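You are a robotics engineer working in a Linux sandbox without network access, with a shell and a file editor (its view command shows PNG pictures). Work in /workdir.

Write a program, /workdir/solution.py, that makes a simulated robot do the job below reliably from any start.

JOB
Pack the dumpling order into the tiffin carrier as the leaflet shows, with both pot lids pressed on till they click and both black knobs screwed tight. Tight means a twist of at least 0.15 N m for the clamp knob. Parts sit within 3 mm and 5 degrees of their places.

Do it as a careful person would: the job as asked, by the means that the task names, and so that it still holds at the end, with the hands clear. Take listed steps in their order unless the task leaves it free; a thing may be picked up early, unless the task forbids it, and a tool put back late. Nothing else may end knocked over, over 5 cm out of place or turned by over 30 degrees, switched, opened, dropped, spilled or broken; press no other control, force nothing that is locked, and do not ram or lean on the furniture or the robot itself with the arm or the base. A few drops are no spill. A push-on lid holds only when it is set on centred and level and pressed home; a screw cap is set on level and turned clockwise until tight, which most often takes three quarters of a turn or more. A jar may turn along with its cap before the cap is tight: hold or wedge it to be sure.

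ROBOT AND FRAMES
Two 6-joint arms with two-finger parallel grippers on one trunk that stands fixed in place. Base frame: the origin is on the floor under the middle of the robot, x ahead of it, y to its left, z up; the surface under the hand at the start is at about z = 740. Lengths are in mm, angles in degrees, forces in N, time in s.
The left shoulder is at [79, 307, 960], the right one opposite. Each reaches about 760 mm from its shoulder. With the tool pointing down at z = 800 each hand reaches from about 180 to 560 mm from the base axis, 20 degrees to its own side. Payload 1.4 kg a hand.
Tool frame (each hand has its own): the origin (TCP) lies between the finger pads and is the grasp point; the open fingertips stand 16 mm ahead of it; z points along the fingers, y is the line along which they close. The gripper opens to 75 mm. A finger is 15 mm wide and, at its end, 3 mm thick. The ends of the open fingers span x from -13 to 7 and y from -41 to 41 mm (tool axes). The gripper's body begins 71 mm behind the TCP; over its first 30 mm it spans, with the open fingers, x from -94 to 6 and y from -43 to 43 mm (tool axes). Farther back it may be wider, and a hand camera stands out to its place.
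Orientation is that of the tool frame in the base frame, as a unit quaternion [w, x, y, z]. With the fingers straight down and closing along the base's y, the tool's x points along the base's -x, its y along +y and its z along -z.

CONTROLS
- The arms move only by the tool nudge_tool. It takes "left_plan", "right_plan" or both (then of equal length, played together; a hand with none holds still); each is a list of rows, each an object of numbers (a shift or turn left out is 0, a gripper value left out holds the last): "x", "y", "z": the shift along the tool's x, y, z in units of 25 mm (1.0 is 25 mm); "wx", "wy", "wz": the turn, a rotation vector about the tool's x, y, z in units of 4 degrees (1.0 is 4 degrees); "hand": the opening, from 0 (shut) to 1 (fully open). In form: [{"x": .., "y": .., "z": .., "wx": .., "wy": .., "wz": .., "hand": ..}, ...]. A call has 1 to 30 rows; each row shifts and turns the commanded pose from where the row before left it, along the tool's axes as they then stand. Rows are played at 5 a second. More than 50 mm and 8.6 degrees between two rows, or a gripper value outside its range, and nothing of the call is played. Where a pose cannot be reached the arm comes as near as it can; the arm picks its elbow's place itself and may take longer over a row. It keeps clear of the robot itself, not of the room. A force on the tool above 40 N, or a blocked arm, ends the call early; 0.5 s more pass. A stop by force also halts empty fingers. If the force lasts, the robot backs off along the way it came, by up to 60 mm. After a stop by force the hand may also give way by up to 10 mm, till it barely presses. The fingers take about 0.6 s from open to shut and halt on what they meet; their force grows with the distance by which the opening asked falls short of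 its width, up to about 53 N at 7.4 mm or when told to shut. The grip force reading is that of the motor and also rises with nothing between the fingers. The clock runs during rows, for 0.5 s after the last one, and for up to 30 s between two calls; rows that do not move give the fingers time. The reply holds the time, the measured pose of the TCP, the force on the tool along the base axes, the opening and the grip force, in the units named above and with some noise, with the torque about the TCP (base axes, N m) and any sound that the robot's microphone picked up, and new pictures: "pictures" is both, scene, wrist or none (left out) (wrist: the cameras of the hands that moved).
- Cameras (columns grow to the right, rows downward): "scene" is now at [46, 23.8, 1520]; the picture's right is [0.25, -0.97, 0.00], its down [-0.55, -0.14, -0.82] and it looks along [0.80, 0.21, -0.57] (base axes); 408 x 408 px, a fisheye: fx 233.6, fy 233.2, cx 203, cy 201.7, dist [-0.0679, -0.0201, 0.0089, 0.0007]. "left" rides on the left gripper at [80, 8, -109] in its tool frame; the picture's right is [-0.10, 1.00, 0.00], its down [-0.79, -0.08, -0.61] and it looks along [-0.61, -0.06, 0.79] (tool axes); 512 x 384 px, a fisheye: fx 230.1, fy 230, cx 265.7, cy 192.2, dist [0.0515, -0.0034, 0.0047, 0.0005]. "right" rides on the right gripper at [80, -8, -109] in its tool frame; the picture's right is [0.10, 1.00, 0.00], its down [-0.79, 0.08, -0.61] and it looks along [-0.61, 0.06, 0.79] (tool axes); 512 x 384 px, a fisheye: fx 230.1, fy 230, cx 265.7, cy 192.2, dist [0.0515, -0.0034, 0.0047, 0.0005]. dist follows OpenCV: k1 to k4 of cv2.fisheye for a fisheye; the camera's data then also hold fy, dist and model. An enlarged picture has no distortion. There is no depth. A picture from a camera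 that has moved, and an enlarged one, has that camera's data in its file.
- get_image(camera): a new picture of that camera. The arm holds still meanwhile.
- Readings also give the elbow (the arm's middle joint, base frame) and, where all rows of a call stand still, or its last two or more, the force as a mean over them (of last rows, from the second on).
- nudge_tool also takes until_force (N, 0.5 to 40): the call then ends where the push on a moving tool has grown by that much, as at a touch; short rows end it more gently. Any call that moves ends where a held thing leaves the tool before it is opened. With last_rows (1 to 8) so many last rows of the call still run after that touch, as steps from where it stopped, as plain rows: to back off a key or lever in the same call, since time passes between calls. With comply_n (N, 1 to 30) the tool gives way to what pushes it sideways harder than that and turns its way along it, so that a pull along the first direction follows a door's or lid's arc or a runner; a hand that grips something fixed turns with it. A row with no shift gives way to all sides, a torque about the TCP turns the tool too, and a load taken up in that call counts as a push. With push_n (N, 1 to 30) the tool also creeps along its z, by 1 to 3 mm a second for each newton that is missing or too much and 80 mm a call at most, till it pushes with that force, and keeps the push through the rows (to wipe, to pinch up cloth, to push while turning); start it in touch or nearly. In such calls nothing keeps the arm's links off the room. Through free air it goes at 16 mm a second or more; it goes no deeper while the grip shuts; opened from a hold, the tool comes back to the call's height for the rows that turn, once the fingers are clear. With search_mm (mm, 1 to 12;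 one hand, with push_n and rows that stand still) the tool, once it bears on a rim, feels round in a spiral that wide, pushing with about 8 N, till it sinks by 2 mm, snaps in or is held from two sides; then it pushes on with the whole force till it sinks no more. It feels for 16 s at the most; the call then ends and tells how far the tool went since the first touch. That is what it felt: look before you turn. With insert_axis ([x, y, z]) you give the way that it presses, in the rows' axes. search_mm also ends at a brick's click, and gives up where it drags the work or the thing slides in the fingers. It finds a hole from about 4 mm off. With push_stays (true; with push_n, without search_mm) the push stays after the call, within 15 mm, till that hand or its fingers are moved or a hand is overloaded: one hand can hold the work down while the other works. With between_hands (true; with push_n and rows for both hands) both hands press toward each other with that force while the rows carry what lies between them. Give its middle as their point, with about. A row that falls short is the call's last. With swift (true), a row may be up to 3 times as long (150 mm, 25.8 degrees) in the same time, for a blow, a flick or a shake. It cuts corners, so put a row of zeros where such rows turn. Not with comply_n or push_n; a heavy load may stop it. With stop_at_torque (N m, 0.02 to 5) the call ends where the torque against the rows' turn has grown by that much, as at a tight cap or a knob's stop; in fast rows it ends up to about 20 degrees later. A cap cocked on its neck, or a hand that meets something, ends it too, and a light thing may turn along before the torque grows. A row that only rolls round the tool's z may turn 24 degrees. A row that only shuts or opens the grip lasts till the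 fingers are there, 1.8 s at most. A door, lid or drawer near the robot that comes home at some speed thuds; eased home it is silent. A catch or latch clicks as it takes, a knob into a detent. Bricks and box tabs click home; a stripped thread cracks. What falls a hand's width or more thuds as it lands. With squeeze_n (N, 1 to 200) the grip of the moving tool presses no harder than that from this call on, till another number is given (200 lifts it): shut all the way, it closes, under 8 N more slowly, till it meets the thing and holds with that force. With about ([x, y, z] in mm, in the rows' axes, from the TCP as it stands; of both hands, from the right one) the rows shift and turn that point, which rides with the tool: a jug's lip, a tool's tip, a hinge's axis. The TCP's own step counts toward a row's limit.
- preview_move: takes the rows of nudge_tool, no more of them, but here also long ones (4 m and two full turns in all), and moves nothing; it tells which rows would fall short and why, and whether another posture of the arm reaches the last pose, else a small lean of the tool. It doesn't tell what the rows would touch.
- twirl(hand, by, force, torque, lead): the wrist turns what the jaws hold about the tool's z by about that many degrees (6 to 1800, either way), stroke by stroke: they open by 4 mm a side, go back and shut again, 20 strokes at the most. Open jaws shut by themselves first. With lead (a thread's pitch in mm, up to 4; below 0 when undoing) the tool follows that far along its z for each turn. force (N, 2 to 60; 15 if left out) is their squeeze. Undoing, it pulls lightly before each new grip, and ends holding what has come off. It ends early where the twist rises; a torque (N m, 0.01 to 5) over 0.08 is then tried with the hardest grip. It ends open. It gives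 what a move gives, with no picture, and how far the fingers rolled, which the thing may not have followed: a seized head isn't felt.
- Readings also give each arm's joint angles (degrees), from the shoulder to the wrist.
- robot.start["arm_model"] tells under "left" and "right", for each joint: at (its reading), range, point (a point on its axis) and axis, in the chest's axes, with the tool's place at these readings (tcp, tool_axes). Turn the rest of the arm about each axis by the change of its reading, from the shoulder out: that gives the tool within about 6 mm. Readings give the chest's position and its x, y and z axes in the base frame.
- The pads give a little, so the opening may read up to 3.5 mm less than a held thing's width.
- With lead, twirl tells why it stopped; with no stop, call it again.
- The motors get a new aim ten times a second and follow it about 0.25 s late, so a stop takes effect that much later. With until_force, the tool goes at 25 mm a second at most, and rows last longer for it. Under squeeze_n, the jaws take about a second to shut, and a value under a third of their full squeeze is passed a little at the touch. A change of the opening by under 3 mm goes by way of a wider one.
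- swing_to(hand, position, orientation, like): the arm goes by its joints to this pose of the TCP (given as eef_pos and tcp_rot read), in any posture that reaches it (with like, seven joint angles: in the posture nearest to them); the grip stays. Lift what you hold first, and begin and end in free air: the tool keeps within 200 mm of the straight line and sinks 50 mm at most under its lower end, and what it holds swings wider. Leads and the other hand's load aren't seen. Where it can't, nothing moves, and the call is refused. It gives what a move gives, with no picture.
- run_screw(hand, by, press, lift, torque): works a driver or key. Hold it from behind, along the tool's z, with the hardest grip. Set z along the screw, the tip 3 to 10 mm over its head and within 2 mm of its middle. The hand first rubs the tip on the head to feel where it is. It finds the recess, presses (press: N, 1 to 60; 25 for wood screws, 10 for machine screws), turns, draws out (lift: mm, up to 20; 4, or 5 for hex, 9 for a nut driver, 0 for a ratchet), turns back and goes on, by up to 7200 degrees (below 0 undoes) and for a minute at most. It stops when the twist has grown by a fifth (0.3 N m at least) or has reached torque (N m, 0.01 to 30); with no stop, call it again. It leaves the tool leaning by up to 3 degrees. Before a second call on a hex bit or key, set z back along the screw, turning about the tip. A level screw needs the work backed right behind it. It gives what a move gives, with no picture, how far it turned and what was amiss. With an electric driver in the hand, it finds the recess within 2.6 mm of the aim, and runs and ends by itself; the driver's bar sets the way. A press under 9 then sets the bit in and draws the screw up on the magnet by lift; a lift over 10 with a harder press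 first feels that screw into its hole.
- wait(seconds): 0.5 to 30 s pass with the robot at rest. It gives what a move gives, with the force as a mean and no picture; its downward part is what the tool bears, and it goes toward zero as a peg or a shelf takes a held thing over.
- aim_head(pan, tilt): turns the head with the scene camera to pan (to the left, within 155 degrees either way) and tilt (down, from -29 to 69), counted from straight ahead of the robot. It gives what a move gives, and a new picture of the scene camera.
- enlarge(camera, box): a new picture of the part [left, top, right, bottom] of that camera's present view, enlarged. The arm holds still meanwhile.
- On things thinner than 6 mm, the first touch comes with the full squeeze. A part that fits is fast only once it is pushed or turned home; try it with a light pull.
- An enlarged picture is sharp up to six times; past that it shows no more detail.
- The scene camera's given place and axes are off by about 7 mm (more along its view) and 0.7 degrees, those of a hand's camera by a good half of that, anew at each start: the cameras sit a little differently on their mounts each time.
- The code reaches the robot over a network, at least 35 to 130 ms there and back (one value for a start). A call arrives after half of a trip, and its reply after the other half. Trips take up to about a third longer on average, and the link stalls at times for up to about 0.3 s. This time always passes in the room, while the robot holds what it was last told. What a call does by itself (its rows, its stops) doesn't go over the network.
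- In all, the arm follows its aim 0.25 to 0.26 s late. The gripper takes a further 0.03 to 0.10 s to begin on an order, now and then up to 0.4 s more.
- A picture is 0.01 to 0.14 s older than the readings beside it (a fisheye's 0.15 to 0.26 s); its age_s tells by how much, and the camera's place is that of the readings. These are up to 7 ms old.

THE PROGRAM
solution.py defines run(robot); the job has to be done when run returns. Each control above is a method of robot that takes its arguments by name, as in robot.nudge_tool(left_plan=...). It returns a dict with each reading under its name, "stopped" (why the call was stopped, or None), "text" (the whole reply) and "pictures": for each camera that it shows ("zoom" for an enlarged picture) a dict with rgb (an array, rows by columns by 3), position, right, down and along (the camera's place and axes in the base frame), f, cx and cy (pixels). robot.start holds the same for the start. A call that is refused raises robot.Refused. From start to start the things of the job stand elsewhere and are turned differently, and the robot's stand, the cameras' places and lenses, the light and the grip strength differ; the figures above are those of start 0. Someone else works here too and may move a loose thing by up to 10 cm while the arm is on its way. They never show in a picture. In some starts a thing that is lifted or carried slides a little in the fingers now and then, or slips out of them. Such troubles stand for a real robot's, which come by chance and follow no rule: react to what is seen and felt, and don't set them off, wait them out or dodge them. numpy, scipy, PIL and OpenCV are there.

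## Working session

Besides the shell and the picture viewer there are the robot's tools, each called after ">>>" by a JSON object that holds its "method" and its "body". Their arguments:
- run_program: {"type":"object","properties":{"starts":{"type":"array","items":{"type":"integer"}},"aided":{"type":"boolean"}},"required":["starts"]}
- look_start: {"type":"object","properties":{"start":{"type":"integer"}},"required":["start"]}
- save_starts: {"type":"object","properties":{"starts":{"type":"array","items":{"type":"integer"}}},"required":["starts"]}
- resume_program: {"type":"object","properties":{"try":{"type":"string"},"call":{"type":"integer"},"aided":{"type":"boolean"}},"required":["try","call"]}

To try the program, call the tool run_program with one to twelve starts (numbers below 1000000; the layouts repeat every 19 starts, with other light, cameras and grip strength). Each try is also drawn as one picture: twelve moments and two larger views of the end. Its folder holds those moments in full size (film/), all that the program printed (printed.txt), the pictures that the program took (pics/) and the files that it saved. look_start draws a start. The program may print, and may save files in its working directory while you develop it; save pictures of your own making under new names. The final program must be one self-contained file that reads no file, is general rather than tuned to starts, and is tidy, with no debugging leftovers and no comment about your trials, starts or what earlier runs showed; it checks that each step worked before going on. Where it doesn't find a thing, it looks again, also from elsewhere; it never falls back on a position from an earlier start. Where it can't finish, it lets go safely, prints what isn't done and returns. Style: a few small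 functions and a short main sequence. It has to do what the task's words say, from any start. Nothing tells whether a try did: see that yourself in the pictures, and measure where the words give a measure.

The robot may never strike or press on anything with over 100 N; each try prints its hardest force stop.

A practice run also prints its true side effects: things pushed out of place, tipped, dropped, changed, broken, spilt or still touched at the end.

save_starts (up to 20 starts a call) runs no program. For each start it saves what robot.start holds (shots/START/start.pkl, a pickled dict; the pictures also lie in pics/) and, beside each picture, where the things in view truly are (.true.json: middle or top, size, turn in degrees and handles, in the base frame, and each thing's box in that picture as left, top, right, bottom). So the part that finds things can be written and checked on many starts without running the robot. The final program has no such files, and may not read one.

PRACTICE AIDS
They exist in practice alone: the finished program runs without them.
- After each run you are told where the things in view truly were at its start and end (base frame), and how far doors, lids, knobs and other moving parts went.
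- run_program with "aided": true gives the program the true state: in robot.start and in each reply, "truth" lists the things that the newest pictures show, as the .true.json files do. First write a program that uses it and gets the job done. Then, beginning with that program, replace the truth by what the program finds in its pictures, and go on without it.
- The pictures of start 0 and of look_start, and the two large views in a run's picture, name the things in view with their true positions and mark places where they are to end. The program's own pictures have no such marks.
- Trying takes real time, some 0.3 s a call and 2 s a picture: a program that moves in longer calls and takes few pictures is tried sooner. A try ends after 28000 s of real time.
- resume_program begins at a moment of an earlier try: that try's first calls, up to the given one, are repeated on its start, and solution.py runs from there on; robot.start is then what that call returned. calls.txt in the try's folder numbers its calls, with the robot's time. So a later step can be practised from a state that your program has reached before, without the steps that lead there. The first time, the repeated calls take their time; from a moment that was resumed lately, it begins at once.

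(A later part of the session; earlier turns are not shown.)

```bash
cd /workdir; cat src/c_vision.py src/d_survey.py
```

```text
# ---------------------------------------------------------------- matching shapes with pictures

SWELL = 0.3     # how much bigger or smaller than its shape a thing may look, all round


def camera_pose(picture):
    return pose(picture["position"], Rotation.from_matrix(
        np.c_[picture["right"], picture["down"], picture["along"]]).as_matrix())


def has_hue(hsv, look):
    """0 to 1: how well colours agree with a hue of HUES."""
    centre, width, saturation = HUES[look]
    return np.clip(1.5 - abs(wrap(hsv[..., 0] - centre)) / width, 0, 1) * np.clip(
        (hsv[..., 1] / saturation - .7) / .6, 0, 1)


class View:
    """A picture, white-balanced and scaled to its grey, and the camera that took it."""

    def __init__(self, picture, camera):
        self.camera, self.dist = camera, picture.get("dist")
        self.f = np.array([picture["f"], picture.get("fy", picture["f"])])
        self.centre = np.array([picture["cx"], picture["cy"]])
        rgb = cv2.GaussianBlur(picture["rgb"].astype(np.float32), (0, 0), .7)
        some = rgb[::4, ::4].reshape(-1, 3)
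        greys = some[(np.ptp(some, axis=1) < .2 * some.max(1)) & (some.max(1) > 70)]
        self.grey = np.float32(np.median(greys, 0) if len(greys) > 200 else 120)
        self.rgb = rgb / self.grey
        self.size = np.array(rgb.shape[1::-1])

    def pixels(self, points):
        x, y, z = np.moveaxis(apply(inv(self.camera.T), points), -1, 0)
        scale = 1 / np.maximum(z, 1e-3)
        if self.dist is not None:
            r = np.hypot(x, y) + 1e-9
            t = np.arctan2(r, z)
            scale = t * np.polyval([*self.dist[::-1], 1], t * t) / r
        return np.stack([x * scale, y * scale], -1) * self.f + self.centre

    def shows(self, points, border=4):
        uv = self.pixels(points)
        ahead = unit(apply(inv(self.camera.T), points))[..., 2] > .5
        return ahead & (uv > border).all(-1) & (uv < self.size - border).all(-1)

    def colours(self, uv):
        uv = uv.astype(np.float32)
        return cv2.remap(self.rgb, uv[..., 0], uv[..., 1], cv2.INTER_LINEAR, borderMode=cv2.BORDER_REPLICATE)

    def edges(self, thing, others):
        """The thing's visible edge samples: points and outward normals (in its own frame), and looks."""
        e, eye = thing.shape.edges, apply(inv(thing.T), self.camera.at)
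        sight = unit(eye - e[:, :3])
        facing1, facing2 = (sight * e[:, 6:9]).sum(1), (sight * e[:, 9:12]).sum(1)
        keep = np.where(e[:, 13] > 0, facing1 > .15, facing1 * facing2 < 0)
        e, sight = e[keep], sight[keep]
        normals = unit(np.cross(e[:, 3:6], sight))
        normals *= np.sign((normals * (e[:, 9:12] + e[:, 6:9] * (1 - e[:, 13:14]))).sum(1))[:, None]
        points = e[:, :3] + e[:, 12:13] * normals
        world = apply(thing.T, points)
        keep = self.shows(world)
        for other in others:
            if keep.any() and other.may_hide(thing, self.camera.at):
                keep[keep] = ~other.hides(world[keep], self.camera.at, -1.2 if other is thing else other.margin)
        return points[keep], normals[keep], e[keep, 14].astype(int)

    def match(self, points, normals, looks, reach):
        """Seeks each edge within reach (mm) along its normal: its offset in mm, its clarity, and px per mm."""
        uv = self.pixels(points)
        along = np.cross(normals, unit(points - self.camera.at))
        tangent, step = unit(self.pixels(points + along) - uv), self.pixels(points + normals) - uv
        across = tangent[:, ::-1] * (1, -1)
        scale = (step * across).sum(1)
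        across, scale = across * np.sign(scale)[:, None], abs(scale)
        reach = np.clip(reach * scale, 1.5, 60)
        half = int(reach.max()) + 4
        offsets = np.arange(-half, half + 1.0)
        line = uv[:, None] + offsets[None, :, None] * across[:, None]
        rgb = sum(self.colours(line + k * tangent[:, None]) for k in (-1.2, 0, 1.2)) / 3
        fall = (rgb[:, 1:-3] - rgb[:, 3:-1]) / (.25 + 1.25 * rgb[:, 2:-2].max(-1, keepdims=True))
        score, hsv = norm(fall, axis=-1) / 1.73, cv2.cvtColor(rgb, cv2.COLOR_RGB2HSV)
        for index in np.unique(looks):
            rows, look = looks == index, LOOKS[index]
            if look in HUES:
                hue = has_hue(hsv[rows], look)
                score[rows] *= 2 * np.clip(hue[:, :-4] - hue[:, 4:], 0, .5)
            elif look != "any":
                brighter = hsv[rows, 1:-3, 2] > hsv[rows, 3:-1, 2]
                score[rows] *= brighter == (look == "light")
        offsets = offsets[2:-2]
        peaks = (score[:, 1:-1] >= score[:, :-2]) & (score[:, 1:-1] > score[:, 2:])
        near = np.exp(-(offsets[1:-1] / reach[:, None]) ** 2) * (abs(offsets[1:-1]) <= reach[:, None])
        rated = np.sqrt(np.minimum(score[:, 1:-1], .25)) * peaks * near
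        rows, best = np.arange(len(uv)), rated.argmax(1) + 1
        a, b, c = score[rows, best - 1], score[rows, best], score[rows, best + 1]
        offset = offsets[best] + np.clip((a - c) / np.minimum(2 * (a - 2 * b + c), -1e-9), -.5, .5)
        return offset / scale, np.clip(b / .03 - .7, 0, 1) * (rated.max(1) > 0), scale


def compare(edges, nodes, reach):
    """A row for each edge sample: its offset, clarity and noise, and how each node's motion would move it."""
    rows = {}
    for view, thing, points, normals, looks in edges:
        points, normals = apply(thing.T, points), normals @ thing.T[:3, :3].T
        offset, clarity, scale = view.match(points, normals, looks, reach)
        slopes = np.zeros((len(points), len(nodes), 6))
        for k, node in enumerate(nodes):
            if sign := thing.rides_on(node) - view.camera.rides_on(node):
                axes = sign * node.T[:3, :3]
                slopes[:, k] = np.c_[normals @ axes, np.radians(np.cross(points - node.at, normals)) @ axes]
        rows.setdefault(thing, []).append(
            np.c_[offset, clarity, np.hypot(.35 / scale, .2), slopes.reshape(len(points), -1)])
    return {thing: np.vstack(parts) for thing, parts in rows.items()}


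def fit(views, things, others, free, reach=6.0):
    """Moves the free things, hands and cameras till the things' edges agree with the views.

    free maps each to how far it may be off along and about its own x, y and z. others may hide edges.
    Returns for each thing the share of its visible edges that were found, and their number.
    """
    nodes = list(free)
    prior = np.concatenate([1 / np.maximum(free[node], 1e-3) ** 2 for node in nodes] or [[]])
    moved, drift = np.zeros(len(prior)), np.inf
    for _ in range(14):
        if drift > 2:
            edges = [(view, thing, *view.edges(thing, others)) for view in views for thing in things
                     if view.shows(apply(thing.T, thing.shape.corners[::7]), -30).any()]
            edges, drift = [entry for entry in edges if len(entry[2]) > 2], 0
        rows = compare(edges, nodes, reach)
        if not rows or not nodes:
            break
        table = np.vstack(list(rows.values()))
        offset, clarity, noise = table[:, :3].T
        J = np.c_[table[:, 3:], block_diag(*(np.ones((len(r), 1)) for r in rows.values()))]
        stiffness = np.diag(np.r_[prior, [SWELL ** -2] * len(rows)])
        pull, step = np.r_[prior * moved, [0] * len(rows)], np.zeros(J.shape[1])
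        for spread in reach * np.array([.7, .5, .35, .25, .2]):
            weight = .2 * clarity / noise ** 2 / (1 + ((offset - J @ step) / np.hypot(noise, spread)) ** 2) ** 2
            step = np.linalg.solve(J.T * weight @ J + stiffness, J.T @ (weight * offset) - pull)
        step = step[:len(prior)]
        for node, (shift, turn) in zip(nodes, step.reshape(-1, 2, 3)):
            node.local = node.local @ pose(shift, rot(turn))
        travel = np.percentile(abs(table[:, 3:] @ step), 95)
        moved, drift = moved + step, drift + travel
        if travel < .15 * reach:
            if reach <= 1.2:
                break
            reach = max(reach * .45, 1.2)
    found = {thing: (r[:, 1] * (abs(r[:, 0]) < 2 * r[:, 2] + .2)) for thing, r in rows.items()}
    return {thing: (found[thing].mean(), len(found[thing])) if thing in found else (0, 0) for thing in things}


def agreement(shares):
    """The share of all edges that were found; each thing counts by the root of its number of edges."""
    share, seen = np.array(list(shares.values()) or [(0, 0)]).T
    return share @ np.sqrt(seen) / max(np.sqrt(seen).sum(), 1)


# ---------------------------------------------------------------- finding things on the table

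# For each kind: how many there are; the look, length and width of the patch it makes, and the heights that this spans.
KIT = {"blue tin": (1, "blue", 166, 80, (0, 34)), "yellow tin": (1, "yellow", 166, 80, (0, 34)),
       "red tin": (1, "red", 166, 80, (0, 34)), "cover": (1, "cream", 166, 80, (3, 3)),
       "parcel": (6, "leaf", 67, 27, (3, 13)), "pot": (2, "sauce", 33, 33, (21, 21)),
       "dish": (1, "dish", 33, 33, (5, 20)), "lid": (2, "green", 45, 45, (1, 9)),
       "handle": (1, "wood", 68, 17, (36, 36)), "frame": (1, "plain", 200, 70, (4, 4)),
       "knob": (2, "dark", 25, 25, (4, 13))}
CELL, CORNER, CELLS = 2.0, np.array([220.0, -640.0]), (370, 710)     # the grid of the top view


def level(shift, turn):
    """The freedom (see fit) of a thing that lies flat."""
    return np.array([shift, shift, 0, 0, 0, turn])


def patch(length, width, yaw, smear, size):
    """A template: a rounded rectangle, turned by yaw and drawn out along x as a height is in the top view."""
    rim = outline(length, width, width / 2 if length == width else width / 4, 0) @ rot(0, 0, yaw).T
    cells = np.vstack([rim + (s * smear / 2, 0, 0) for s in (-1, 1)])[:, 1::-1] / CELL + size // 2
    return cv2.fillConvexPoly(np.zeros((size, size), np.float32), cv2.convexHull(cells.round().astype(np.int32)), 1)


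def strongest_line(image):
    """The nearly level line across the image where it rises most, as its row at each column."""
    rise = np.clip(ndimage.gaussian_filter1d(image, 1.5, axis=0, order=1), 0, .03)
    columns = np.arange(image.shape[1])
    lines = np.arange(20, len(image) - 20)[:, None, None] + np.outer(np.linspace(-.05, .05, 21), columns - columns.mean())
    totals = rise[lines.round().astype(int), columns].sum(-1)
    return lines[np.unravel_index(totals.argmax(), totals.shape)]


def mosaic(views, points):
    """The colours at the points, each from the view that has it farthest inside, all at one exposure."""
    rgb, depth = np.zeros(points.shape, np.float32), np.zeros(points.shape[:2])
    for view in views:
        uv = view.pixels(points)
        colours, inside = view.colours(uv) * view.grey, np.minimum(uv, view.size - uv).min(-1) * view.shows(points, 0)
        both = (inside > 2) & (depth > 2)
        if both.sum() > 200:
            colours *= np.median((rgb[both] + 1) / (colours[both] + 1), 0)
        rgb[inside > depth], depth = colours[inside > depth], np.maximum(inside, depth)
    return rgb, depth > 0


def lighting(value, bare):
    """The smooth brightness of the bare table."""
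    u, v = np.indices(CELLS) / 400
    terms = np.dstack([u ** i * v ** j for i in range(3) for j in range(5 - i)])
    A, b = terms[bare][::9], np.log(value[bare][::9] + .01)
    smooth = np.median(b)
    for spread in (.25, .15, .1, .06, .05, .05):
        weight = 1 / (1 + ((b - smooth) / spread) ** 2) ** 2
        factors = np.linalg.solve(A.T * weight @ A + np.eye(A.shape[1]) * .003, A.T @ (weight * b))
        smooth = A @ factors
    return np.exp(np.clip(terms @ factors, -.6, .6))


def cells_of(points):
    """The grid's cells under the points, as an index."""
    cells = np.clip(((points[..., :2] - CORNER) / CELL).round().astype(int), 0, np.subtract(CELLS, 1))
    return cells[..., 0], cells[..., 1]


def distance_from(things, eye=np.array([0, 0, 1e7])):
    """For each cell, how far it is from those that the things hide from the eye."""
    mask = np.zeros(CELLS, np.uint8)
    mask[0, 0] = 1
    for thing in things:
        for points, *_ in thing.shape.blocks:
            rays = apply(thing.T, points) - eye
            cells = np.c_[cells_of(eye + rays * (TABLE - eye[2]) / rays[:, 2:])[::-1]]
            cv2.fillConvexPoly(mask, cv2.convexHull(cells.astype(np.int32)), 1)
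    return CELL * cv2.distanceTransform(1 - mask, cv2.DIST_L2, 5)


class TopView:
    """One camera's views laid out on the table's plane, in units of the table's own grey."""

    def __init__(self, views, bounds=None):
        self.views, self.eye = views, views[0].camera.at
        self.xy = np.moveaxis(np.indices(CELLS), 0, -1) * CELL + CORNER
        rgb, seen = mosaic(views, np.dstack([self.xy, np.full(CELLS, TABLE)]))
        middle = seen & (self.xy[..., 0] > 450) & (self.xy[..., 0] < 720) & (abs(self.xy[..., 1]) < 450)
        self.hsv = cv2.cvtColor(rgb / np.median(rgb[middle if middle.sum() > 999 else seen], 0), cv2.COLOR_RGB2HSV)
        self.bounds = front, wall = bounds or (
            CORNER[0] + CELL * strongest_line(-self.hsv[:150, 150:450, 1]).max() + 10,
            CORNER[1] + CELL * (500 + strongest_line(self.hsv[120:280, 500:, 2].T).min()))
        self.table = (self.xy[..., 0] > front - 5) & (self.xy[..., 1] < wall + 5) & seen
        self.hsv[..., 2] /= lighting(self.hsv[..., 2], self.table & (self.evidence("plain") > .9)
                                     & (self.hsv[..., 1] < .1) & (self.xy[..., 0] < front + 480))

    def evidence(self, look):
        _, saturation, value = np.moveaxis(self.hsv, -1, 0)
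        if look == "dish":
            return np.maximum(self.evidence("navy"), self.evidence("red") * .7)
        if look == "dark":
            return np.clip((.75 - value) / .15, 0, 1) * (saturation < .25)
        if look == "cream":
            return has_hue(self.hsv, look) * (value > .85) * (saturation < .3)
        if look == "plain":
            return np.clip((.12 - ndimage.morphological_gradient(ndimage.gaussian_filter(value, .7), 3)) / .06, 0, 1)
        return has_hue(self.hsv, look)

    def candidates(self, kind, z, taken):
        """Poses, best first, at which a thing of this kind may stand at height z."""
        count, look, length, width, (low, high) = KIT[kind]
        scale = (self.eye[2] - TABLE) / (self.eye[2] - z - (low + high) / 2)
        evidence = np.float32(self.evidence(look) * (self.table & ~taken))
        yaws, size = np.arange(0, 180 if length > width else 1, 5), int((length * scale + 80) / CELL) | 1
        scores, around = [], np.maximum(evidence, self.hsv[..., 2] > 1.4)
        for yaw in yaws:
            inner, outer = (patch(length * scale + rim, width * scale + rim, yaw, .8 * (high - low), size)
                            for rim in (0, 16))
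            scores.append(cv2.filter2D(evidence, -1, inner / inner.sum())
                          - .6 * cv2.filter2D(around, -1, (outer - inner) / (outer - inner).sum()))
        best, yaw = np.max(scores, 0), yaws[np.argmax(scores, 0)]
        for _ in range(count + 5):
            cell = np.unravel_index(best.argmax(), CELLS)
            if best[cell] < .2:
                return
            yield flat(*(self.eye[:2] + (self.xy[cell] - self.eye[:2]) / scale), z, yaw[cell])
            best[norm(self.xy - self.xy[cell], axis=-1) < .45 * (width + length / 2)] = 0

    def find(self, kind, count, known, z=TABLE, among=False):
        """Up to count more things of this kind, beside (or among) the known ones, each checked against its edges."""
        rated, taken = [], [thing for thing in known if thing.kind == kind and thing.at[2] > z - 9 or not among]
        for T in self.candidates(kind, z, distance_from(taken, self.eye) == 0) if count else ():
            thing = Thing(kind, T)
            freedom = level(10, 10 * bool(thing.shape.period))
            share, seen = fit(self.views, [thing], known + [thing], {thing: freedom}, 10)[thing]
            for _ in range(2 * (.2 < share < .7)):
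                share, seen = fit(self.views, [thing], known + [thing], {thing: freedom}, 14)[thing]
            if share > .45 and seen > 12 and all(norm(thing.at - t.at) > 20 for _, t in rated):
                rated.append((share, thing))
            if sum(share > .7 for share, _ in rated) >= count:
                break
        return [thing for _, thing in sorted(rated, key=lambda pair: -pair[0])[:count]]

    def strangers(self, known):
        """The height of the wall and of whatever else is on the table, each as high as its patch allows."""
        odd = (abs(self.hsv[..., 2] - .95) > .33) | (self.hsv[..., 1] > .3) | (self.evidence("cream") > .9)
        odd = ndimage.binary_opening(odd & self.table & (distance_from(known, self.eye) > 10), np.ones((3, 3)))
        labels, _ = ndimage.label(ndimage.binary_fill_holes(ndimage.binary_closing(odd, np.ones((9, 9)))))
        heights = np.where(self.xy[..., 1] > self.bounds[1], 1700, TABLE)
        for k, (rows, _) in enumerate(ndimage.find_objects(labels)):
            if (labels == k + 1).sum() > 100:
                heights[labels == k + 1] = TABLE + min(1.3 * CELL * (rows.stop - rows.start), 400)
        return heights
```

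```bash
cd /workdir; cat src/e_arm.py src/f_world.py
```

```text
# ---------------------------------------------------------------- an arm

SIDES = {"left": 1, "right": -1}
# Base, shoulder, elbow, wrist pitch, wrist yaw and roll: each joint's place on the link before it, and its axis.
JOINTS = [((60, 0, 960), 2), ((20, 0, 0), 1), ((0, 0, 264), 1), ((245, 0, 60), 1), ((74, 0, 0), 2), ((0, 0, 0), 0)]
LIMITS = np.array([(-100, 100), (-85, 115), (26, 170), (-86, 86), (-84, 84), (-114, 114)])
SLACK = np.array([.15, .45, .35, .25, .28, .18])    # degrees by which a joint trails its aim
UPPER_ARM, FOREARM, FOREARM_BEND = 264.0, np.hypot(245, 60), np.degrees(np.arctan2(60, 245))
WRIST_TO_TOOL = pose((166.3, 0, -44), rot(0, 90, 0))
# How far the readings may err: each joint, the pose of the arm's foot and that of the tool.
DOUBT = np.diag(np.r_[.5, 1, .5, 4, 1.5, 2, 9, 9, 9, .7, .7, .7, 2, 2, 2, .4, .4, .4] ** 2)
TWIST, LEAD = 0.2, 1.0      # a knob's torque (N m) and thread pitch


class Setback(Exception):
    """Something is not as expected: look again and start the step afresh."""


def links(side, q):
    """The poses of the forearm, the wrist and the tool at the joint angles (any number of them)."""
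    poses = [flat(0, 300 * SIDES[side], 0)]
    for (place, axis), angle in zip(JOINTS, np.moveaxis(q - (0, 0, 90, 0, 0, 0), -1, 0)):
        poses.append(poses[-1] @ pose(place, rot(np.multiply.outer(angle, np.eye(3)[axis]))))
    return poses[3], poses[4], poses[6] @ WRIST_TO_TOOL


def inverse(side, T):
    """The joint angles for tool poses (any number of them); the elbow is straight where they are too far."""
    W = T @ inv(WRIST_TO_TOOL)
    x, y, z = np.moveaxis(W[..., :3, 3] - (60, 300 * SIDES[side], 960), -1, 0)
    base = np.arctan2(y, x)
    c, s = np.cos(base)[..., None], np.sin(base)[..., None]
    ahead, aside = c * W[..., 0, :3] + s * W[..., 1, :3], c * W[..., 1, :3] - s * W[..., 0, :3]
    pitch = np.arctan2(-W[..., 2, 0], ahead[..., 0])
    r, z = np.hypot(x, y) - 20 - 74 * np.cos(pitch), z + 74 * np.sin(pitch)
    bend = np.arccos(np.clip((r * r + z * z - UPPER_ARM ** 2 - FOREARM ** 2) / (2 * UPPER_ARM * FOREARM), -1, 1))
    shoulder = np.arctan2(r, z) - np.arctan2(FOREARM * np.sin(bend), UPPER_ARM + FOREARM * np.cos(bend))
    elbow = bend + np.radians(FOREARM_BEND)
    return np.degrees(np.stack([base, shoulder, elbow, pitch - shoulder - elbow + np.pi / 2,
                                np.arcsin(np.clip(aside[..., 0], -1, 1)), np.arctan2(-aside[..., 2], aside[..., 1])], -1))


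def within_limits(q, spare=0.0):
    """The nearest joint angles inside the limits; a hand that is too far is drawn in at the same height and pitch."""
    q = q + np.maximum(LIMITS[2, 0] - spare - q[..., 2:3], 0) * (0, -.5, 1, -.5, 0, 0)
    return np.clip(q, LIMITS[:, 0] - spare, LIMITS[:, 1] + spare)


def between(A, B, step=30.0, turn=6.0):
    """Poses from A (left out) to B in a straight line."""
    d = gap(A, B)
    count = int(max(norm(d[:3]) / step, norm(d[3:]) / turn)) + 1
    return [shifted(A, d[:3] * k / count, d[3:] * k / count) for k in range(1, count + 1)]


def sweep(start, end, step):
    """Joint angles from start (left out) to end, all joints at once."""
    return np.linspace(start, end, int((abs(end - start) * (1, 1, .8, .7, .7, .5)).max() / step) + 2)[1:]


class Arm:
    """Moves a hand to true poses. How the readings err is learnt from the hand's camera."""

    def __init__(self, robot, side):
        self.robot, self.side = robot, side
        self.errors, self.doubt = np.zeros(18), DOUBT
        self.rest = (np.zeros(6), np.zeros(3))      # what the last look left unexplained, and where
        self.parts = [Thing(kind, np.eye(4)) for kind in ("forearm", "wrist", "hand")]
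        for part, shape in zip(self.parts, (FOREARM_SHAPE, WRIST_SHAPE, None)):
            part.shape, part.margin = shape, 1.5
        self.hand, self.clicked = self.parts[2], False
        self.held = self.origin = None              # what it holds, and where that lay
        self.pads = Thing("pads", np.eye(4))        # carries the held thing, and shifts as that slides
        self.take(robot.start)
        self.command, self.target = self.read, self.q
        self.sense, self.bias = np.ones(6), np.zeros(6)     # each joint's last direction, and its sag
        self.camera = Thing("camera", inv(self.read) @ camera_pose(robot.start["pictures"][side]))
        self.camera.parent = self.pads.parent = self.hand
        self.whole = View(robot.start["pictures"][side], self.camera)
        usual = pose((450, 250 * SIDES[side], 800), DOWN)
        self.learn(inverse(side, usual), usual, (5, 5, 5, 99, 99, 99))

    def take(self, reply):
        w, x, y, z = reply[self.side + "_tcp_rot"]
        self.read = pose(reply[self.side + "_eef_pos"], Rotation.from_quat([x, y, z, w]).as_matrix())
        self.q, self.width = inverse(self.side, self.read), reply[self.side + "_gripper_width"]
        self.reply, self.hand.shape = reply, hand_shape(round(self.width))
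        self.clicked |= "snap" in str(reply.get("heard"))
        for part, T in zip(self.parts, (*self.model(self.q)[:2], self.true(self.q))):
            part.T = T

    def model(self, q, errors=None):
        """Where the forearm, the wrist and the tool are at these readings of the joints."""
        e = self.errors if errors is None else errors
        forearm, wrist, tool = (pose(e[6:9], rot(e[9:12])) @ T for T in links(self.side, q + e[:6]))
        return forearm, wrist, tool @ pose(e[12:15], rot(e[15:]))

    def joints(self, T):
        """The readings of the joints that the model gives for tool poses."""
        e = self.errors
        return inverse(self.side, inv(pose(e[6:9], rot(e[9:12]))) @ T @ inv(pose(e[12:15], rot(e[15:])))) - e[:6]

    def room(self, T):
        """How many degrees the joints stay inside their limits at tool poses; below 0 is out of reach."""
        q = self.joints(T)
        q[..., 2] += min(self.errors[2], 0)
        return np.minimum(q - LIMITS[:, 0], LIMITS[:, 1] - q).min(-1)

    def leftover(self, T):
        return self.rest[0] * np.exp(-(norm(T[:3, 3] - self.rest[1]) / 150) ** 2)

    def true(self, q):
        T = self.model(q)[2]
        return shifted(T, *np.split(self.leftover(T), 2))

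    def aim(self, T):
        return self.joints(shifted(T, *np.split(-self.leftover(T), 2)))

    def slopes(self, q):
        T = self.model(q)[2]
        return np.array([gap(T, self.model(q, self.errors + d)[2]) for d in np.eye(18) * .01]).T / .01

    def uncertainty(self):
        """How far the hand may be off (see fit); less where it has just looked."""
        J = np.kron(np.eye(2), self.hand.T[:3, :3].T) @ self.slopes(self.q)
        play = min(1 + norm(self.hand.at - self.rest[1]) / 100, 2.5)
        return np.hypot(np.sqrt(np.diag(J @ self.doubt @ J.T)), play * np.repeat([1, .25], 3))

    def learn(self, q, T, noise=(1.5, 1.5, 1.5, .35, .35, .35)):
        """Takes in that at the readings q the hand is truly at T."""
        J, before = self.slopes(q), self.errors
        gain = self.doubt @ J.T @ inv(J @ self.doubt @ J.T + np.diag(np.square(noise)))
        for _ in range(3):
            self.errors = before + gain @ (gap(self.model(q)[2], T) + J @ (self.errors - before))
        self.doubt = self.doubt - gain @ J @ self.doubt + 1e-4 * DOUBT
        self.rest = (gap(self.model(q)[2], T), T[:3, 3].copy())

    def commands(self, path):
        """The poses to command for joint angles, each joint led by as much as its friction holds it back."""
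        aims, far = [], self.target
        for q in path:
            self.sense = np.where((q - far) * self.sense < -.1, -self.sense, self.sense)
            far = np.where((q - far) * self.sense > 0, q, far)
            aims.append(q + self.sense * SLACK + self.bias)
        self.target = path[-1]
        return links(self.side, within_limits(np.array(aims), 1.5))[2]

    def follow(self, path, **options):
        return play({self: path}, **options)

    def move(self, goal, step=20.0, **options):
        """Goes to the goal in a straight line."""
        return self.follow([self.aim(T) for T in between(self.true(self.target), goal, step, step / 4)], **options)

    def trim(self, share=.85):
        """Makes up for how far the arm is off its aim."""
        bias = self.bias + share * (self.target - self.q)
        self.bias = bias / max(abs(bias).max() / 4, 1)

    def miss(self, goal, spots=((0, 0, 0),)):
        """How far the spots (tool frame) are from where the goal has them; height counts less."""
        return norm((apply(goal, spots) - apply(self.hand.T, spots)) * (1, 1, .55), axis=1).max()

    def arrive(self, goal, tolerance, spots=((0, 0, 0),), tries=4):
        """Comes down to the goal again and again, always the same way, till it is met."""
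        wanted = self.aim(goal)
        back = self.aim(shifted(goal, 5 * UP)) - wanted
        back += np.where(abs(back) > .15, np.sign(back), -self.sense) * .25
        for k in range(tries):
            self.follow([*sweep(self.target, wanted + back, 2), *(wanted + back * share for share in (1, .5, 0))])
            if self.miss(goal, spots) < tolerance or k == tries - 1:
                return
            self.trim(.5 if k else .85)

    def reset(self):
        """Sets the commanded pose anew, as after a stop it is only roughly known."""
        x, y, z, w = Rotation.from_matrix(self.command[:3, :3]).as_quat().tolist()
        self.take(self.robot.swing_to(hand=self.side, position=self.command[:3, 3].tolist(), orientation=[w, x, y, z]))
        self.bias = np.zeros(6)

    def grip(self, opening, force=200):
        self.take(self.robot.nudge_tool(**{self.side + "_plan": [{"hand": opening / 75}, {}]}, squeeze_n=force))
        return self.width

    def twirl(self, angle):
        """Screws down the knob between the fingers. Returns how far it rolled, and whether the knob came tight."""
        reply = self.robot.twirl(hand=self.side, by=angle, force=15, torque=TWIST, lead=LEAD)
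        self.take(reply)
        self.command = self.commands([self.q])[0]
        return reply.get("fingers rolled", 0), "torque" in str(reply["stopped"])

    def snap(self, around=None, size=60):
        """A view of the hand's camera: all of it, or enlarged to size (mm) round a point."""
        if around is None:
            return View(self.robot.get_image(camera=self.side)["pictures"][self.side], self.camera)
        return enlarged(self.robot, self.side, self.whole, around, size)


def play(paths, opening=None, **options):
    """Takes each arm through its joint angles and lets it come to rest. Returns why it stopped early, if it did."""
    commands = {arm: arm.commands(path) for arm, path in paths.items()}
    stages = [{arm: arm.command for arm in paths}]
    for goals in zip(*commands.values()):
        lines = [between(stages[-1][arm], goal, 48, 8.4) for arm, goal in zip(paths, goals)]
        stages += [{arm: line[min(k, len(line) - 1)] for arm, line in zip(paths, lines)}
                   for k in range(max(map(len, lines)))]
    stages += stages[-1:] * 2
    for first in range(0, len(stages) - 1, 30):
        poses = {arm: [stage[arm] for stage in stages[first:first + 31]] for arm in paths}
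        plans = {arm.side + "_plan": [row(A, B, opening) for A, B in zip(line, line[1:])] for arm, line in poses.items()}
        reply = next(iter(paths)).robot.nudge_tool(**plans, **options)
        for arm, line in poses.items():
            arm.take(reply)
            arm.command = line[-1]
            if reply["stopped"]:
                arm.target, arm.command = arm.q, arm.read
        if reply["stopped"]:
            return reply["stopped"]


def row(A, B, opening):
    step = inv(A) @ B
    values = dict(zip(("x", "y", "z", "wx", "wy", "wz"), np.r_[step[:3, 3] / 25, rotvec(step) / 4].round(5).tolist()))
    return values if opening is None else {**values, "hand": opening / 75}


def enlarged(robot, name, whole, around, size):
    middle, half = whole.pixels(around), whole.f[0] * size / 2 / norm(around - whole.camera.at)
    half = min(max(half, whole.size[0] / 12), whole.size[1] / 2 - 1)
    middle = np.clip(middle, half, whole.size - half)
    area = [int(v) for v in (*(middle - half), *(middle + half))]
    return View(robot.enlarge(camera=name, box=area)["pictures"]["zoom"], whole.camera)


# ---------------------------------------------------------------- what is where

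PARKED = np.array([0, -25, 85, 45, 0, 0.0])     # joint angles: raised, and out of the scene camera's sight
SCENE_PLAY = np.array([1.5, 1.5, 1.5, .15, .15, .15])
STACK = ("frame", "blue tin", "yellow tin", "red tin", "cover")


def slide(thing, across=.25, down=1.5):
    """The freedom (see fit) of a held thing. How far away a small one is can't be seen, so one way must be known."""
    most = max(across, down)
    return np.array([most, .5, most, .3, most, .5] if thing.shape.big else [across, .35, down, .3, .7 * most, .5])


class World:
    """The things of the job as last seen, and the ways to look at them."""

    def __init__(self, robot):
        self.robot, self.things, self.bounds, self.busy = robot, [], None, None
        self.packed = {}                        # the thing that each finished step has put in place
        self.turns = collections.Counter()      # how far each knob has been screwed
        self.arms = [Arm(robot, side) for side in SIDES]
        picture = robot.aim_head(pan=0, tilt=55)["pictures"]["scene"]
        self.head = Thing("camera", camera_pose(picture))
        self.whole = View(picture, self.head)

    def of_kind(self, kind):
        return [thing for thing in self.things if thing.kind == kind]

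    def loose(self, kind):
        return [thing for thing in self.of_kind(kind) if thing not in self.packed.values()]

    def hiders(self):
        return self.things + [part for arm in self.arms for part in arm.parts]

    def missing(self):
        return {kind: KIT[kind][0] - len(self.of_kind(kind)) for kind in KIT if len(self.of_kind(kind)) < KIT[kind][0]}

    def stack(self):
        """The frame and the tins and cover on it, from the bottom up."""
        return sorted((thing for thing in self.things if thing.kind in STACK
                       and (thing.kind == "frame" or thing.parent in self.things)), key=lambda thing: thing.at[2])

    def forget(self, thing):
        self.things = [other for other in self.things if not other.rides_on(thing)]

    def survey(self):
        """Checks the known things and seeks the others with the scene camera; the arms must be parked."""
        places = [(x, y, TABLE + 10) for x in (430, 690) for y in (20, -210, -440, 250, 480)]
        views = [enlarged(self.robot, "scene", self.whole, np.array(p), 320) for p in places]
        top, known = TopView(views, self.bounds), {thing: level(2, 1) for thing in self.things if not thing.parent}
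        self.review(top, fit(views, self.things, self.hiders(), {self.head: SCENE_PLAY, **known}, 5))
        self.seek(top)
        if not self.bounds:
            for _ in range(2):
                fit(views, self.things, self.things,
                    {self.head: np.array([1, 1, 9, .7, .7, .1]), **{thing: level(20, 3) for thing in self.things}}, 3)
            top = TopView(views)
            self.bounds, heights = top.bounds, top.strangers(self.things)
            self.ground = ndimage.maximum_filter(heights, 25)
            self.leeway = CELL * ndimage.distance_transform_edt(heights == TABLE) - 6

    def review(self, top, shares):
        """Forgets the loose things that are no longer where they were, and follows the carrier if it was moved."""
        stack = self.stack()
        for thing, (share, seen) in shares.items():
            if not thing.parent and thing not in stack[:len(stack) > 1] and share < .4 and seen > 8:
                self.forget(thing)
        if len(stack) > 1 and shares[stack[-1]][0] < .35:
            others = [thing for thing in self.things if not thing.rides_on(stack[0])]
            for found in top.find(stack[-1].kind, 1, others, stack[-1].at[2]):
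                turn = yaw_of(stack[0].T) + wrap(yaw_of(found.T) - yaw_of(stack[0].T), 180)
                stack[0].T = flat(*found.at[:2], TABLE, turn)

    def seek(self, top):
        """Seeks what is missing on the bare table, then in tins and on the carrier."""
        for kind, count in self.missing().items():
            self.things += top.find(kind, count, self.things)
        floors = [thing.at[2] + TIN_FLOOR for thing in self.stack()[1:]]
        for z in [TABLE + TIN_FLOOR] + floors[-1:] if self.bounds else ():
            for kind, count in self.missing().items():
                self.things += top.find(kind, count, self.things, z, among=True)

    def look(self, arm, free={}, close=(), reach=6.0):
        """Corrects the poses of the hand, of what it holds and of the free things. Returns how well each is seen.

        close: points and sizes for enlarged views, with which the scene camera looks too.
        """
        views = [arm.snap()] + [arm.snap(*spot) for spot in close]
        free = {arm.hand: arm.uncertainty(), **({arm.pads: slide(arm.held)} if arm.held else {}), **free}
        if close:
            views += [enlarged(self.robot, "scene", self.whole, np.mean([p for p, _ in close], 0), 280)]
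            free[self.head] = SCENE_PLAY
        shown = [thing for thing in self.things if views[0].shows(apply(thing.T, thing.shape.corners[::5])).any()]
        loose = {thing: level(1, .5 * bool(thing.shape.period)) for thing in shown if not thing.parent}
        fit(views, shown, self.hiders(), free, reach)
        shares = fit(views, shown, self.hiders(), {**loose, **free}, 2)
        arm.learn(arm.q, arm.hand.T)
        self.views = views
        for thing in loose:
            if shares[thing][0] < .2 and shares[thing][1] > 25 and norm(thing.at - arm.camera.at) < 320:
                self.follow_up(thing, views[0])
        return collections.defaultdict(lambda: (0, 0), shares)

    def follow_up(self, thing, view):
        """Seeks a thing that isn't seen at its place round about it, in this view and with the scene camera."""
        others = [other for other in self.hiders() if other is not thing]
        for view in (view, enlarged(self.robot, "scene", self.whole, thing.at, 380)):
            for found in TopView([view], self.bounds).find(thing.kind, 1, others):
                if norm(found.at - thing.at) < 130:
                    thing.T = found.T
                    return

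    def find_fingertips(self, arm):
        """Corrects where the camera sits on the hand."""
        tips = Thing("fingertips", arm.hand.T)
        tips.shape = fingertips_shape(arm.width)
        views = [arm.snap(), arm.snap(arm.hand.at, 120)]
        return [fit(views, [tips], [], {arm.camera: np.array([4, 4, 4, 0, 0, 0])}, reach) for reach in (9, 3)][-1][tips]

    def find_bearings(self, arm):
        """Turns the hand's pose till the coloured things fall where its camera sees them."""
        view, start = arm.snap(), arm.hand.T
        hsv = cv2.cvtColor(view.rgb, cv2.COLOR_RGB2HSV)
        turns = np.array(list(itertools.product(range(-8, 9, 2), range(-12, 13, 2), range(-6, 7, 2))))
        backs = np.array([start @ inv(shifted(start, 0, turn)) for turn in turns])
        scores = -.002 * (turns ** 2).sum(1)
        for thing in self.things:
            _, look, length, width, heights = KIT[thing.kind]
            if look in ("red", "blue", "yellow", "leaf", "green"):
                seen = cv2.GaussianBlur(np.float32(has_hue(hsv, look)), (0, 0), 2)
                for rim, weight in ((-8, 1), (24, -.5)):
                    points = apply(thing.T, outline(length + rim, width + rim, 8, np.mean(heights), steps=3))
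                    points = points @ backs[:, :3, :3].transpose(0, 2, 1) + backs[:, None, :3, 3]
                    u, v = np.moveaxis(np.clip(view.pixels(points), 0, view.size - 1).astype(int), -1, 0)
                    scores += weight * (seen[v, u] * view.shows(points)).mean(1)
        arm.hand.T = shifted(start, 0, turns[scores.argmax()])
        for reach in (16, 6):
            shares = fit([view], self.things, self.hiders(), {arm.hand: np.array([8, 8, 8, 3, 3, 3])}, reach)
        arm.learn(arm.q, arm.hand.T)
        return agreement(shares)
```

```bash
cd /workdir; cat src/g_plan.py
```

```text
# ---------------------------------------------------------------- grasps, and ways to carry things

# pick: the tool on the thing as it lies; hold: the same once the closing fingers have drawn it in line.
Grasp = collections.namedtuple("Grasp", "pick hold opening cost")
Way = collections.namedtuple("Way", "arm grasp goal cost")
NEAR, WIDE = 2.0, 10.0      # clearance where the hand has looked, and on its way
# For things gripped from above: their width, and how high the fingertips stay above their foot.
TOP_GRIPS = {"parcel": (28, 7.5), "pot": (38, 9), "dish": (35, 9), "lid": (45, 2), "knob": (26, 3.5), "cover": (23, 4.5)}


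def attitude(yaw=0, pitch=0, lean=0):
    """Tool axes: pitched about the line along which the fingers close, and that line leaning."""
    return rot(0, 0, yaw) @ rot(lean, 0, 0) @ rot(0, -pitch, 0) @ DOWN


def from_above(kind, x, R):
    width, floor = TOP_GRIPS[kind]
    tips = box((-7, 7), (-width / 2 - 3, width / 2 + 3), [5]) @ R.T
    return backed(pose((x, 0, floor - tips[:, 2].min()), R), 11)


def tin_grasps():
    """One long wall between the fingers; a leaning hand reaches farther, and tips the empty tin up as it shuts."""
    for side, flip, x, pitch, lean in itertools.product(
            (0, 180), (0, 180), (0, -20, 20, -32, 32, -55, 55), (0, -10, 10, -20, 20, -32, 32, 45), (0, 10, 20, 30, 38, 44)):
        rim, depth = flat(0, 0, 0, side) @ pose((x, -41, TIN_HEIGHT)), min(25, 28 * np.cos(np.radians(lean)))
        hold, slant = backed(pose(R=attitude(flip, pitch)), 16 - depth), depth * np.tan(np.radians(lean))
        yield Grasp(rim @ pose(R=rot(lean, 0, 0)) @ pose((0, -slant / 2, 0)) @ hold, rim @ hold, max(18, slant + 10),
                    abs(x) / 40 + abs(pitch) / 25 + (lean / 25) ** 2)


def handle_grasps():
    for yaw, x, pitch, lean in itertools.product((0, 180), (0, -15, 15), (0, -15, 15, -30, 30), range(-72, 73, 8)):
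        hold = backed(pose((x, 0, BAR), attitude(yaw, pitch, lean)), 4)
        yield Grasp(hold, hold, 28, abs(x) / 20 + abs(pitch) / 25 + (lean / 45) ** 2)


def long_grasps(kind, offsets):
    """Across a parcel or the cover's ridge; fingers that come askew turn it as they shut."""
    manners = [(askew, 0, 11) for askew in (0, -20, 20, -35, 35, -45, 45)] + [(0, lean, 5) for lean in (0, -7, 7)]
    for yaw, x, pitch, (askew, lean, spare) in itertools.product(
            (0, 180), offsets, (0, -10, 10, -20, 20, -30, 30, 38, 45), manners):
        hold, a = from_above(kind, x, attitude(yaw, pitch)), np.radians(abs(askew))
        pick = flat(x, 0, 0, askew) @ flat(-x, 0, 0) @ from_above(kind, x, attitude(yaw, pitch, lean))
        yield Grasp(pick, hold, (TOP_GRIPS[kind][0] + 18 * np.sin(a)) / np.cos(a) + spare,
                    abs(x) / (112 if kind == "cover" else 14) + (pitch / 25) ** 2 + max(pitch, 0) / 50
                    + abs(askew) / 15 + abs(lean) / 4 + (11 - spare) / 4)


def round_grasps(kind):
    for yaw, pitch in itertools.product(range(0, 360, 15), (0, -10, 10, -20, 20, 30, 38, 44, 49)):
        hold = from_above(kind, 0, attitude(yaw, pitch))
        yield Grasp(hold, hold, TOP_GRIPS[kind][0] + 12, abs(pitch) / 15)


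@functools.lru_cache(None)
def grasps(kind):
    """All grasps of a kind of thing, as one Grasp of arrays."""
    family = (tin_grasps() if "tin" in kind else handle_grasps() if kind == "handle"
              else long_grasps(kind, (0, -14, 14)) if kind == "parcel"
              else long_grasps(kind, (0, -25, 25, -55, 55)) if kind == "cover" else round_grasps(kind))
    return Grasp(*map(np.array, zip(*family)))


def clearance(world, arm, q, width, ignore, load=None):
    """For each set of joint angles, how far the arm and its load (points in the tool frame) keep from everything."""
    forearm, wrist, tool = arm.model(q)
    hand = np.vstack([hand_shape(round(width)).cloud(7), CAMERA_SHAPE.cloud(9)])
    parts = [(forearm, FOREARM_SHAPE.cloud(20), 12), (wrist, WRIST_SHAPE.cloud(20), 12),
             (tool, hand, .04 * norm(hand, axis=1) - .7)] + [(tool, load, 0)] * (load is not None)
    points = np.concatenate([apply(T, cloud) for T, cloud, _ in parts], 1)
    cells, z = cells_of(points), points[..., 2] + NEAR - 1
    gaps = np.maximum(z - world.ground[cells], np.minimum(z - TABLE, world.leeway[cells]))
    low = points[..., 2] < TABLE + ROD_TOP + 35
    some, least = points[low], gaps[low]
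    for thing in world.things:
        corners = apply(thing.T, thing.shape.corners)
        near = ((some > corners.min(0) - 30) & (some < corners.max(0) + 30)).all(1)
        if thing is not ignore and near.any():
            least[near] = np.minimum(least[near], thing.distance(some[near]))
    gaps[low] = least
    return (gaps - np.concatenate([np.broadcast_to(play, len(cloud)) for _, cloud, play in parts])).min(1)


def way_out(world, arm, T, width, ignore, load=None, least=-2.0):
    """How far the hand must draw back from T (straight up, with a load) to be in the open; None if it can't."""
    steps = np.arange(0, 200, 8.0)
    poses = backed(T, steps) if load is None else shifted(T, np.outer(steps, UP))
    q = arm.joints(poses)
    blocked = (arm.room(poses) < min(least, 0)) | (clearance(world, arm, q, width, ignore) < least)
    count = np.argmax(np.r_[blocked, True])
    if count > 4:
        free = clearance(world, arm, q[4:count], width, None if load is None else ignore, load) > WIDE + 1
        return steps[4 + free.argmax()] if free.any() else None


def load_of(thing, hold):
    return apply(inv(hold), thing.shape.cloud(9))


def strain(arm, T):
    """A cost for poses near the end of the arm's reach."""
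    room = np.minimum(arm.room(T), arm.room(shifted(T, 32 * UP)))
    return np.where(room > 1, (np.maximum(16 - room, 0) / 9) ** 2, np.inf)


def find_way(world, thing, goals, upright=False, tries=250):
    """The easiest arm, grasp and goal (of poses, each with a cost) for carrying the thing in one go."""
    family, start = grasps(thing.kind), thing.T
    poses, extra = map(np.array, zip(*goals))
    exact = poses[0, 2, 3] > TABLE + 1 and not thing.shape.big      # a steep hand can't see well how it holds these
    usable = tilt_of(family.hold) > 180 - (1 if upright else 90 if not exact else 22 if thing.kind == "parcel" else 31)
    if thing.parent:
        usable &= abs(family.pick - family.hold).max((1, 2)) < 1e-6
    costs = np.full((len(world.arms), len(family.cost), len(goals)), np.inf)
    for table, arm in zip(costs, world.arms):
        first = family.cost + strain(arm, start @ family.pick) + .3 * (arm is not world.busy)
        rows = np.isfinite(first) & usable
        table[rows] = first[rows, None] + extra + strain(arm, poses @ family.hold[rows, None])
    checked = set()
    for _ in range(tries):
        a, g, k = np.unravel_index(costs.argmin(), costs.shape)
        if np.isinf(costs[a, g, k]):
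            return None
        arm, grasp = world.arms[a], Grasp(*(column[g] for column in family))
        if (a, g) not in checked and not can_stop(world, arm, thing, start, grasp.pick, grasp):
            costs[a, g] = np.inf
        elif can_stop(world, arm, thing, poses[k], grasp.hold, grasp._replace(opening=release_width(thing))):
            return Way(arm, grasp, k, costs[a, g, k])
        checked.add((a, g))
        costs[a, g, k] = np.inf


def release_width(thing):
    return TOP_GRIPS[thing.kind][0] + 5 if thing.kind in TOP_GRIPS else 24 if thing.kind == "handle" else 12


def can_stop(world, arm, thing, T, tool, grasp):
    """Whether the hand gets to and from the thing at T, both empty and with it."""
    with thing.supposed(T):
        return all(way_out(world, arm, T @ tool, grasp.opening, thing, load, NEAR)
                   for load in (None, load_of(thing, grasp.hold)))


def free_spots(world, thing, reserved=()):
    """Places on the table with room round them for the thing, those near it and within easy reach first."""
    others = [other for other in world.things if other is not thing]
    room = np.where(world.ground > TABLE, 0, distance_from(others + list(reserved)))
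    room[:int((world.bounds[0] + 10 - CORNER[0]) / CELL)] = 0
    yaws = range(0, 180, 15 if thing.shape.big else 45) if thing.shape.period else [0]
    spots = np.array([flat(0, 0, TABLE, yaw) for yaw in yaws])
    spots = shifted(spots[:, None], box(np.arange(world.bounds[0] + 25, 720, 12), np.arange(-480, 520, 12), [0])).reshape(-1, 4, 4)
    space = room[cells_of(apply(spots, thing.shape.cloud(12)))].min(1)
    x, y = spots[:, :2, 3].T
    costs = (norm(spots[:, :2, 3] - thing.at[:2], axis=1) / 150 + np.maximum(np.hypot(x - 60, abs(y) - 300) - 470, 0) / 20
             + np.maximum(32 - space, 0) / 8 + np.maximum(world.bounds[0] + 50 - x, 0) / 20)
    costs[space < 16] = np.inf
    while np.isfinite(costs.min()):
        best = spots[costs.argmin()]
        yield best
        costs[(norm(spots[:, :2, 3] - best[:2, 3], axis=1) < 30) & (spots[:, :2, 0] @ best[:2, 0] > .9)] = np.inf


def alike(thing, T):
    """The poses in which the thing looks as it does at T."""
    return [T @ flat(0, 0, 0, yaw) for yaw in range(0, 360, thing.shape.period or 15)]


def rake_strokes(thing):
    """Tool poses with the shut fingers hooked over the thing's far side, each with the way to pull and a cost.

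    A short hook comes down on the far edge; a full one clears it.
    """
    cloud = thing.shape.cloud(4) @ thing.T[:3, :3].T
    for heading, aside in itertools.product(range(-50, 51, 10), range(-60, 61, 15)):
        axes = rot(0, 0, heading)
        ahead, across, up = (cloud @ axes).T
        askew = abs(wrap(heading - yaw_of(thing.T), 90)) * bool(thing.shape.period)
        for tilt, roll, short in itertools.product((40, 46, 52, 57), (-90, 90), (0, .8)):
            if ((abs(across - aside) < 3) & (up > 8)).any():
                beyond = ahead + (1 - short) * (up - 2) * np.tan(np.radians(tilt + 8))
                tip = thing.at + axes @ (beyond[(abs(across - aside) < 9) & (up > 8)].max() + 4, aside, 4.5)
                yield (backed(pose(tip, attitude(heading, tilt) @ rot(0, 0, roll)), 16), -axes[:, 0],
                       3 * abs(aside) / thing.shape.size + askew / 20 + tilt / 20 + short)


def find_rake(world, thing):
    """The arm, its pose and its stroke for raking the thing nearer; None if there is none."""
    room = distance_from([other for other in world.things if other is not thing])
    cloud, options = apply(thing.T, thing.shape.cloud(12)), []
    for (tool, way, cost), length in itertools.product(rake_strokes(thing), (130, 100, 70)):
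        swept = cloud + np.arange(20, length + 15, 10)[:, None, None] * way
        if room[cells_of(swept)].min() > 10:
            options.append((tool, length * way, cost - length / 40))
    if options:
        tools, strokes, costs = map(np.array, zip(*options))
        costs = np.array([costs + strain(arm, tools) + strain(arm, shifted(tools, strokes)) for arm in world.arms])
        for a, k in zip(*np.unravel_index(costs.argsort(None)[:min(200, np.isfinite(costs).sum())], costs.shape)):
            arm, path = world.arms[a], shifted(tools[k], np.linspace(0, strokes[k], 8))
            if clearance(world, arm, arm.joints(path), 0, thing).min() > NEAR:
                return arm, tools[k], strokes[k]


def kept_level(arm, q):
    """Joint angles much like these, along which the hand tilts no more than from the first to the last."""
    T = arm.model(q)[2]
    ups = np.einsum("nij,nj->ni", T[:, :3, :3], unit(np.linspace(T[0, 2, :3], T[-1, 2, :3], len(q))))
    return within_limits(arm.joints(shifted(T, 0, np.degrees(np.cross(ups, UP)))), 1.5)


def route(world, arm, end, width):
    """Joint angles that take the arm and its load from where it is to end, round everything."""
    held, start = arm.held, arm.target
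    in_hand = inv(arm.hand.T) @ held.T if held else None
    load = load_of(held, inv(in_hand)) if held else None
    ends = np.array([start, end])
    margin = min(WIDE, clearance(world, arm, ends, width, held, load).min() - 2)

    def vias(q):
        T = arm.model(q)[2]
        inward = unit(np.r_[np.array([60, 300 * SIDES[arm.side]]) - T[:2, 3], 0])
        shifts = [up * UP + pull * inward for up in (20, 0, 50, 90, 130, 170, 230) for pull in (0, 50, 110, 180)]
        return within_limits(arm.joints(shifted(T, np.array(shifts))))

    def leg(i, j, step):
        q = sweep(stops[i], stops[j], step)
        return kept_level(arm, np.vstack([stops[i], q]))[1:] if held else q

    @functools.lru_cache(None)
    def is_free(i, j):
        q = leg(i, j, 1.2)
        if held:
            path, usual = arm.model(q)[2] @ in_hand, arm.model(ends)[2] @ in_hand
            if (tilt_of(path).max() > tilt_of(usual).max() + 15
                    or path[:, 0, 3].min() < min(world.bounds[0] + 10, usual[:, 0, 3].min() - 15)):
                return False
        gaps = clearance(world, arm, q, width, held, load)
        return gaps.min() > margin + 6 * (min(i, j) > 1)

    stops = np.vstack([ends, vias(start), vias(end)])
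    places = np.c_[arm.model(stops)[2][:, :3, 3], stops]
    lengths, half = norm(places[:, None] - places, axis=-1), len(stops) // 2 + 1
    for i, j in sorted(itertools.product(range(2, half), range(half, len(stops))),
                       key=lambda ij: lengths[0, ij[0]] + lengths[ij] + lengths[ij[1], 1]):
        if is_free(0, i) and is_free(j, 1) and is_free(i, j):
            legs = [leg(a, b, 3 if held else 4.5) for a, b in ((0, i), (i, j), (j, 1))]
            return np.vstack([np.vstack([q, q[-1]]) for q in legs])
    raise Setback("no free path for the %s hand" % arm.side)


# ---------------------------------------------------------------- where the carrier is packed

def plate_gap(path, thing):
    """How near the frame's plate comes to the thing on its way through these poses."""
    points = apply(inv(np.array(path)), apply(thing.T, thing.shape.cloud(12)))
    return norm(np.maximum(abs(points[..., :2]) - (75, 9.3), 0), axis=-1).min() - 31


def plan_station(world, frame):
    """A path for the frame to a place that both hands reach from above, and the things in its way."""
    options, start = [], frame.T
    yaw = yaw_of(start) + wrap(90 - yaw_of(start), 180)
    nearest = max(world.bounds[0] + 42, 370)
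    for x, y, turn in itertools.product(np.arange(nearest, max(nearest, 430) + 1, 15), range(-30, 31, 15), (0, .5, .85)):
        end = flat(x, y, TABLE, yaw)
        via = flat(start[0, 3] + turn * (x - start[0, 3]), start[1, 3], TABLE, yaw) if turn else start
        path = between(start, via, 12, 2) + between(via, end, 12, 2)
        blockers = [thing for thing in world.things if thing is not frame and not thing.parent and (
            plate_gap(path, thing) < min(14, plate_gap([start], thing) - 3)
            or plate_gap([end], thing) < (14 if thing.shape.big else 36))]
        cost = sum(6 if thing.shape.big else 1 for thing in blockers) + abs(y) / 30 + max(x - 400, 0) / 40 + turn / 5
        options.append((cost, path, blockers))
    return min(options, key=lambda option: option[0])[1:]


def rod_grasp(world, arm, frame, path):
    """How this hand holds the rod on its side all along the path, in the frame's axes."""
    poses, x = np.array([frame.T] + path[::3] + path[-1:]), ROD * SIDES[arm.side] * np.sign(frame.T[1, 0])
    options = []
    for heading, pitch in itertools.product(range(0, 61, 10), range(20, 76, 5)):
        hold = backed(pose((x, 0, 112), attitude(-np.sign(frame.T[1, 0]) * 90 - SIDES[arm.side] * heading, pitch)), 2)
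        options.append((strain(arm, poses @ hold).max() + pitch / 40 + abs(heading - 25) / 40, hold))
    for cost, hold in sorted(options, key=lambda option: option[0]):
        if (np.isfinite(cost) and way_out(world, arm, frame.T @ hold, 30, frame, least=NEAR)
                and clearance(world, arm, arm.joints(poses @ hold), 30, frame).min() > WIDE):
            return hold
    raise Setback("the %s hand can't reach its rod" % arm.side)


def seats(thing, x, z):
    """The poses, relative to its holder, in which the thing may be set down at x and z, each with a cost."""
    if thing.kind != "parcel":
        return [(T, 0) for T in alike(thing, flat(x, 0, z))]
    return [(T @ pose(R=rot(roll, pitch, 0)), (abs(roll) + abs(pitch)) / 8)
            for T in alike(thing, flat(x, 0, z, 90)) for roll in (0, -6, 6) for pitch in (0, -5, 5)]
```

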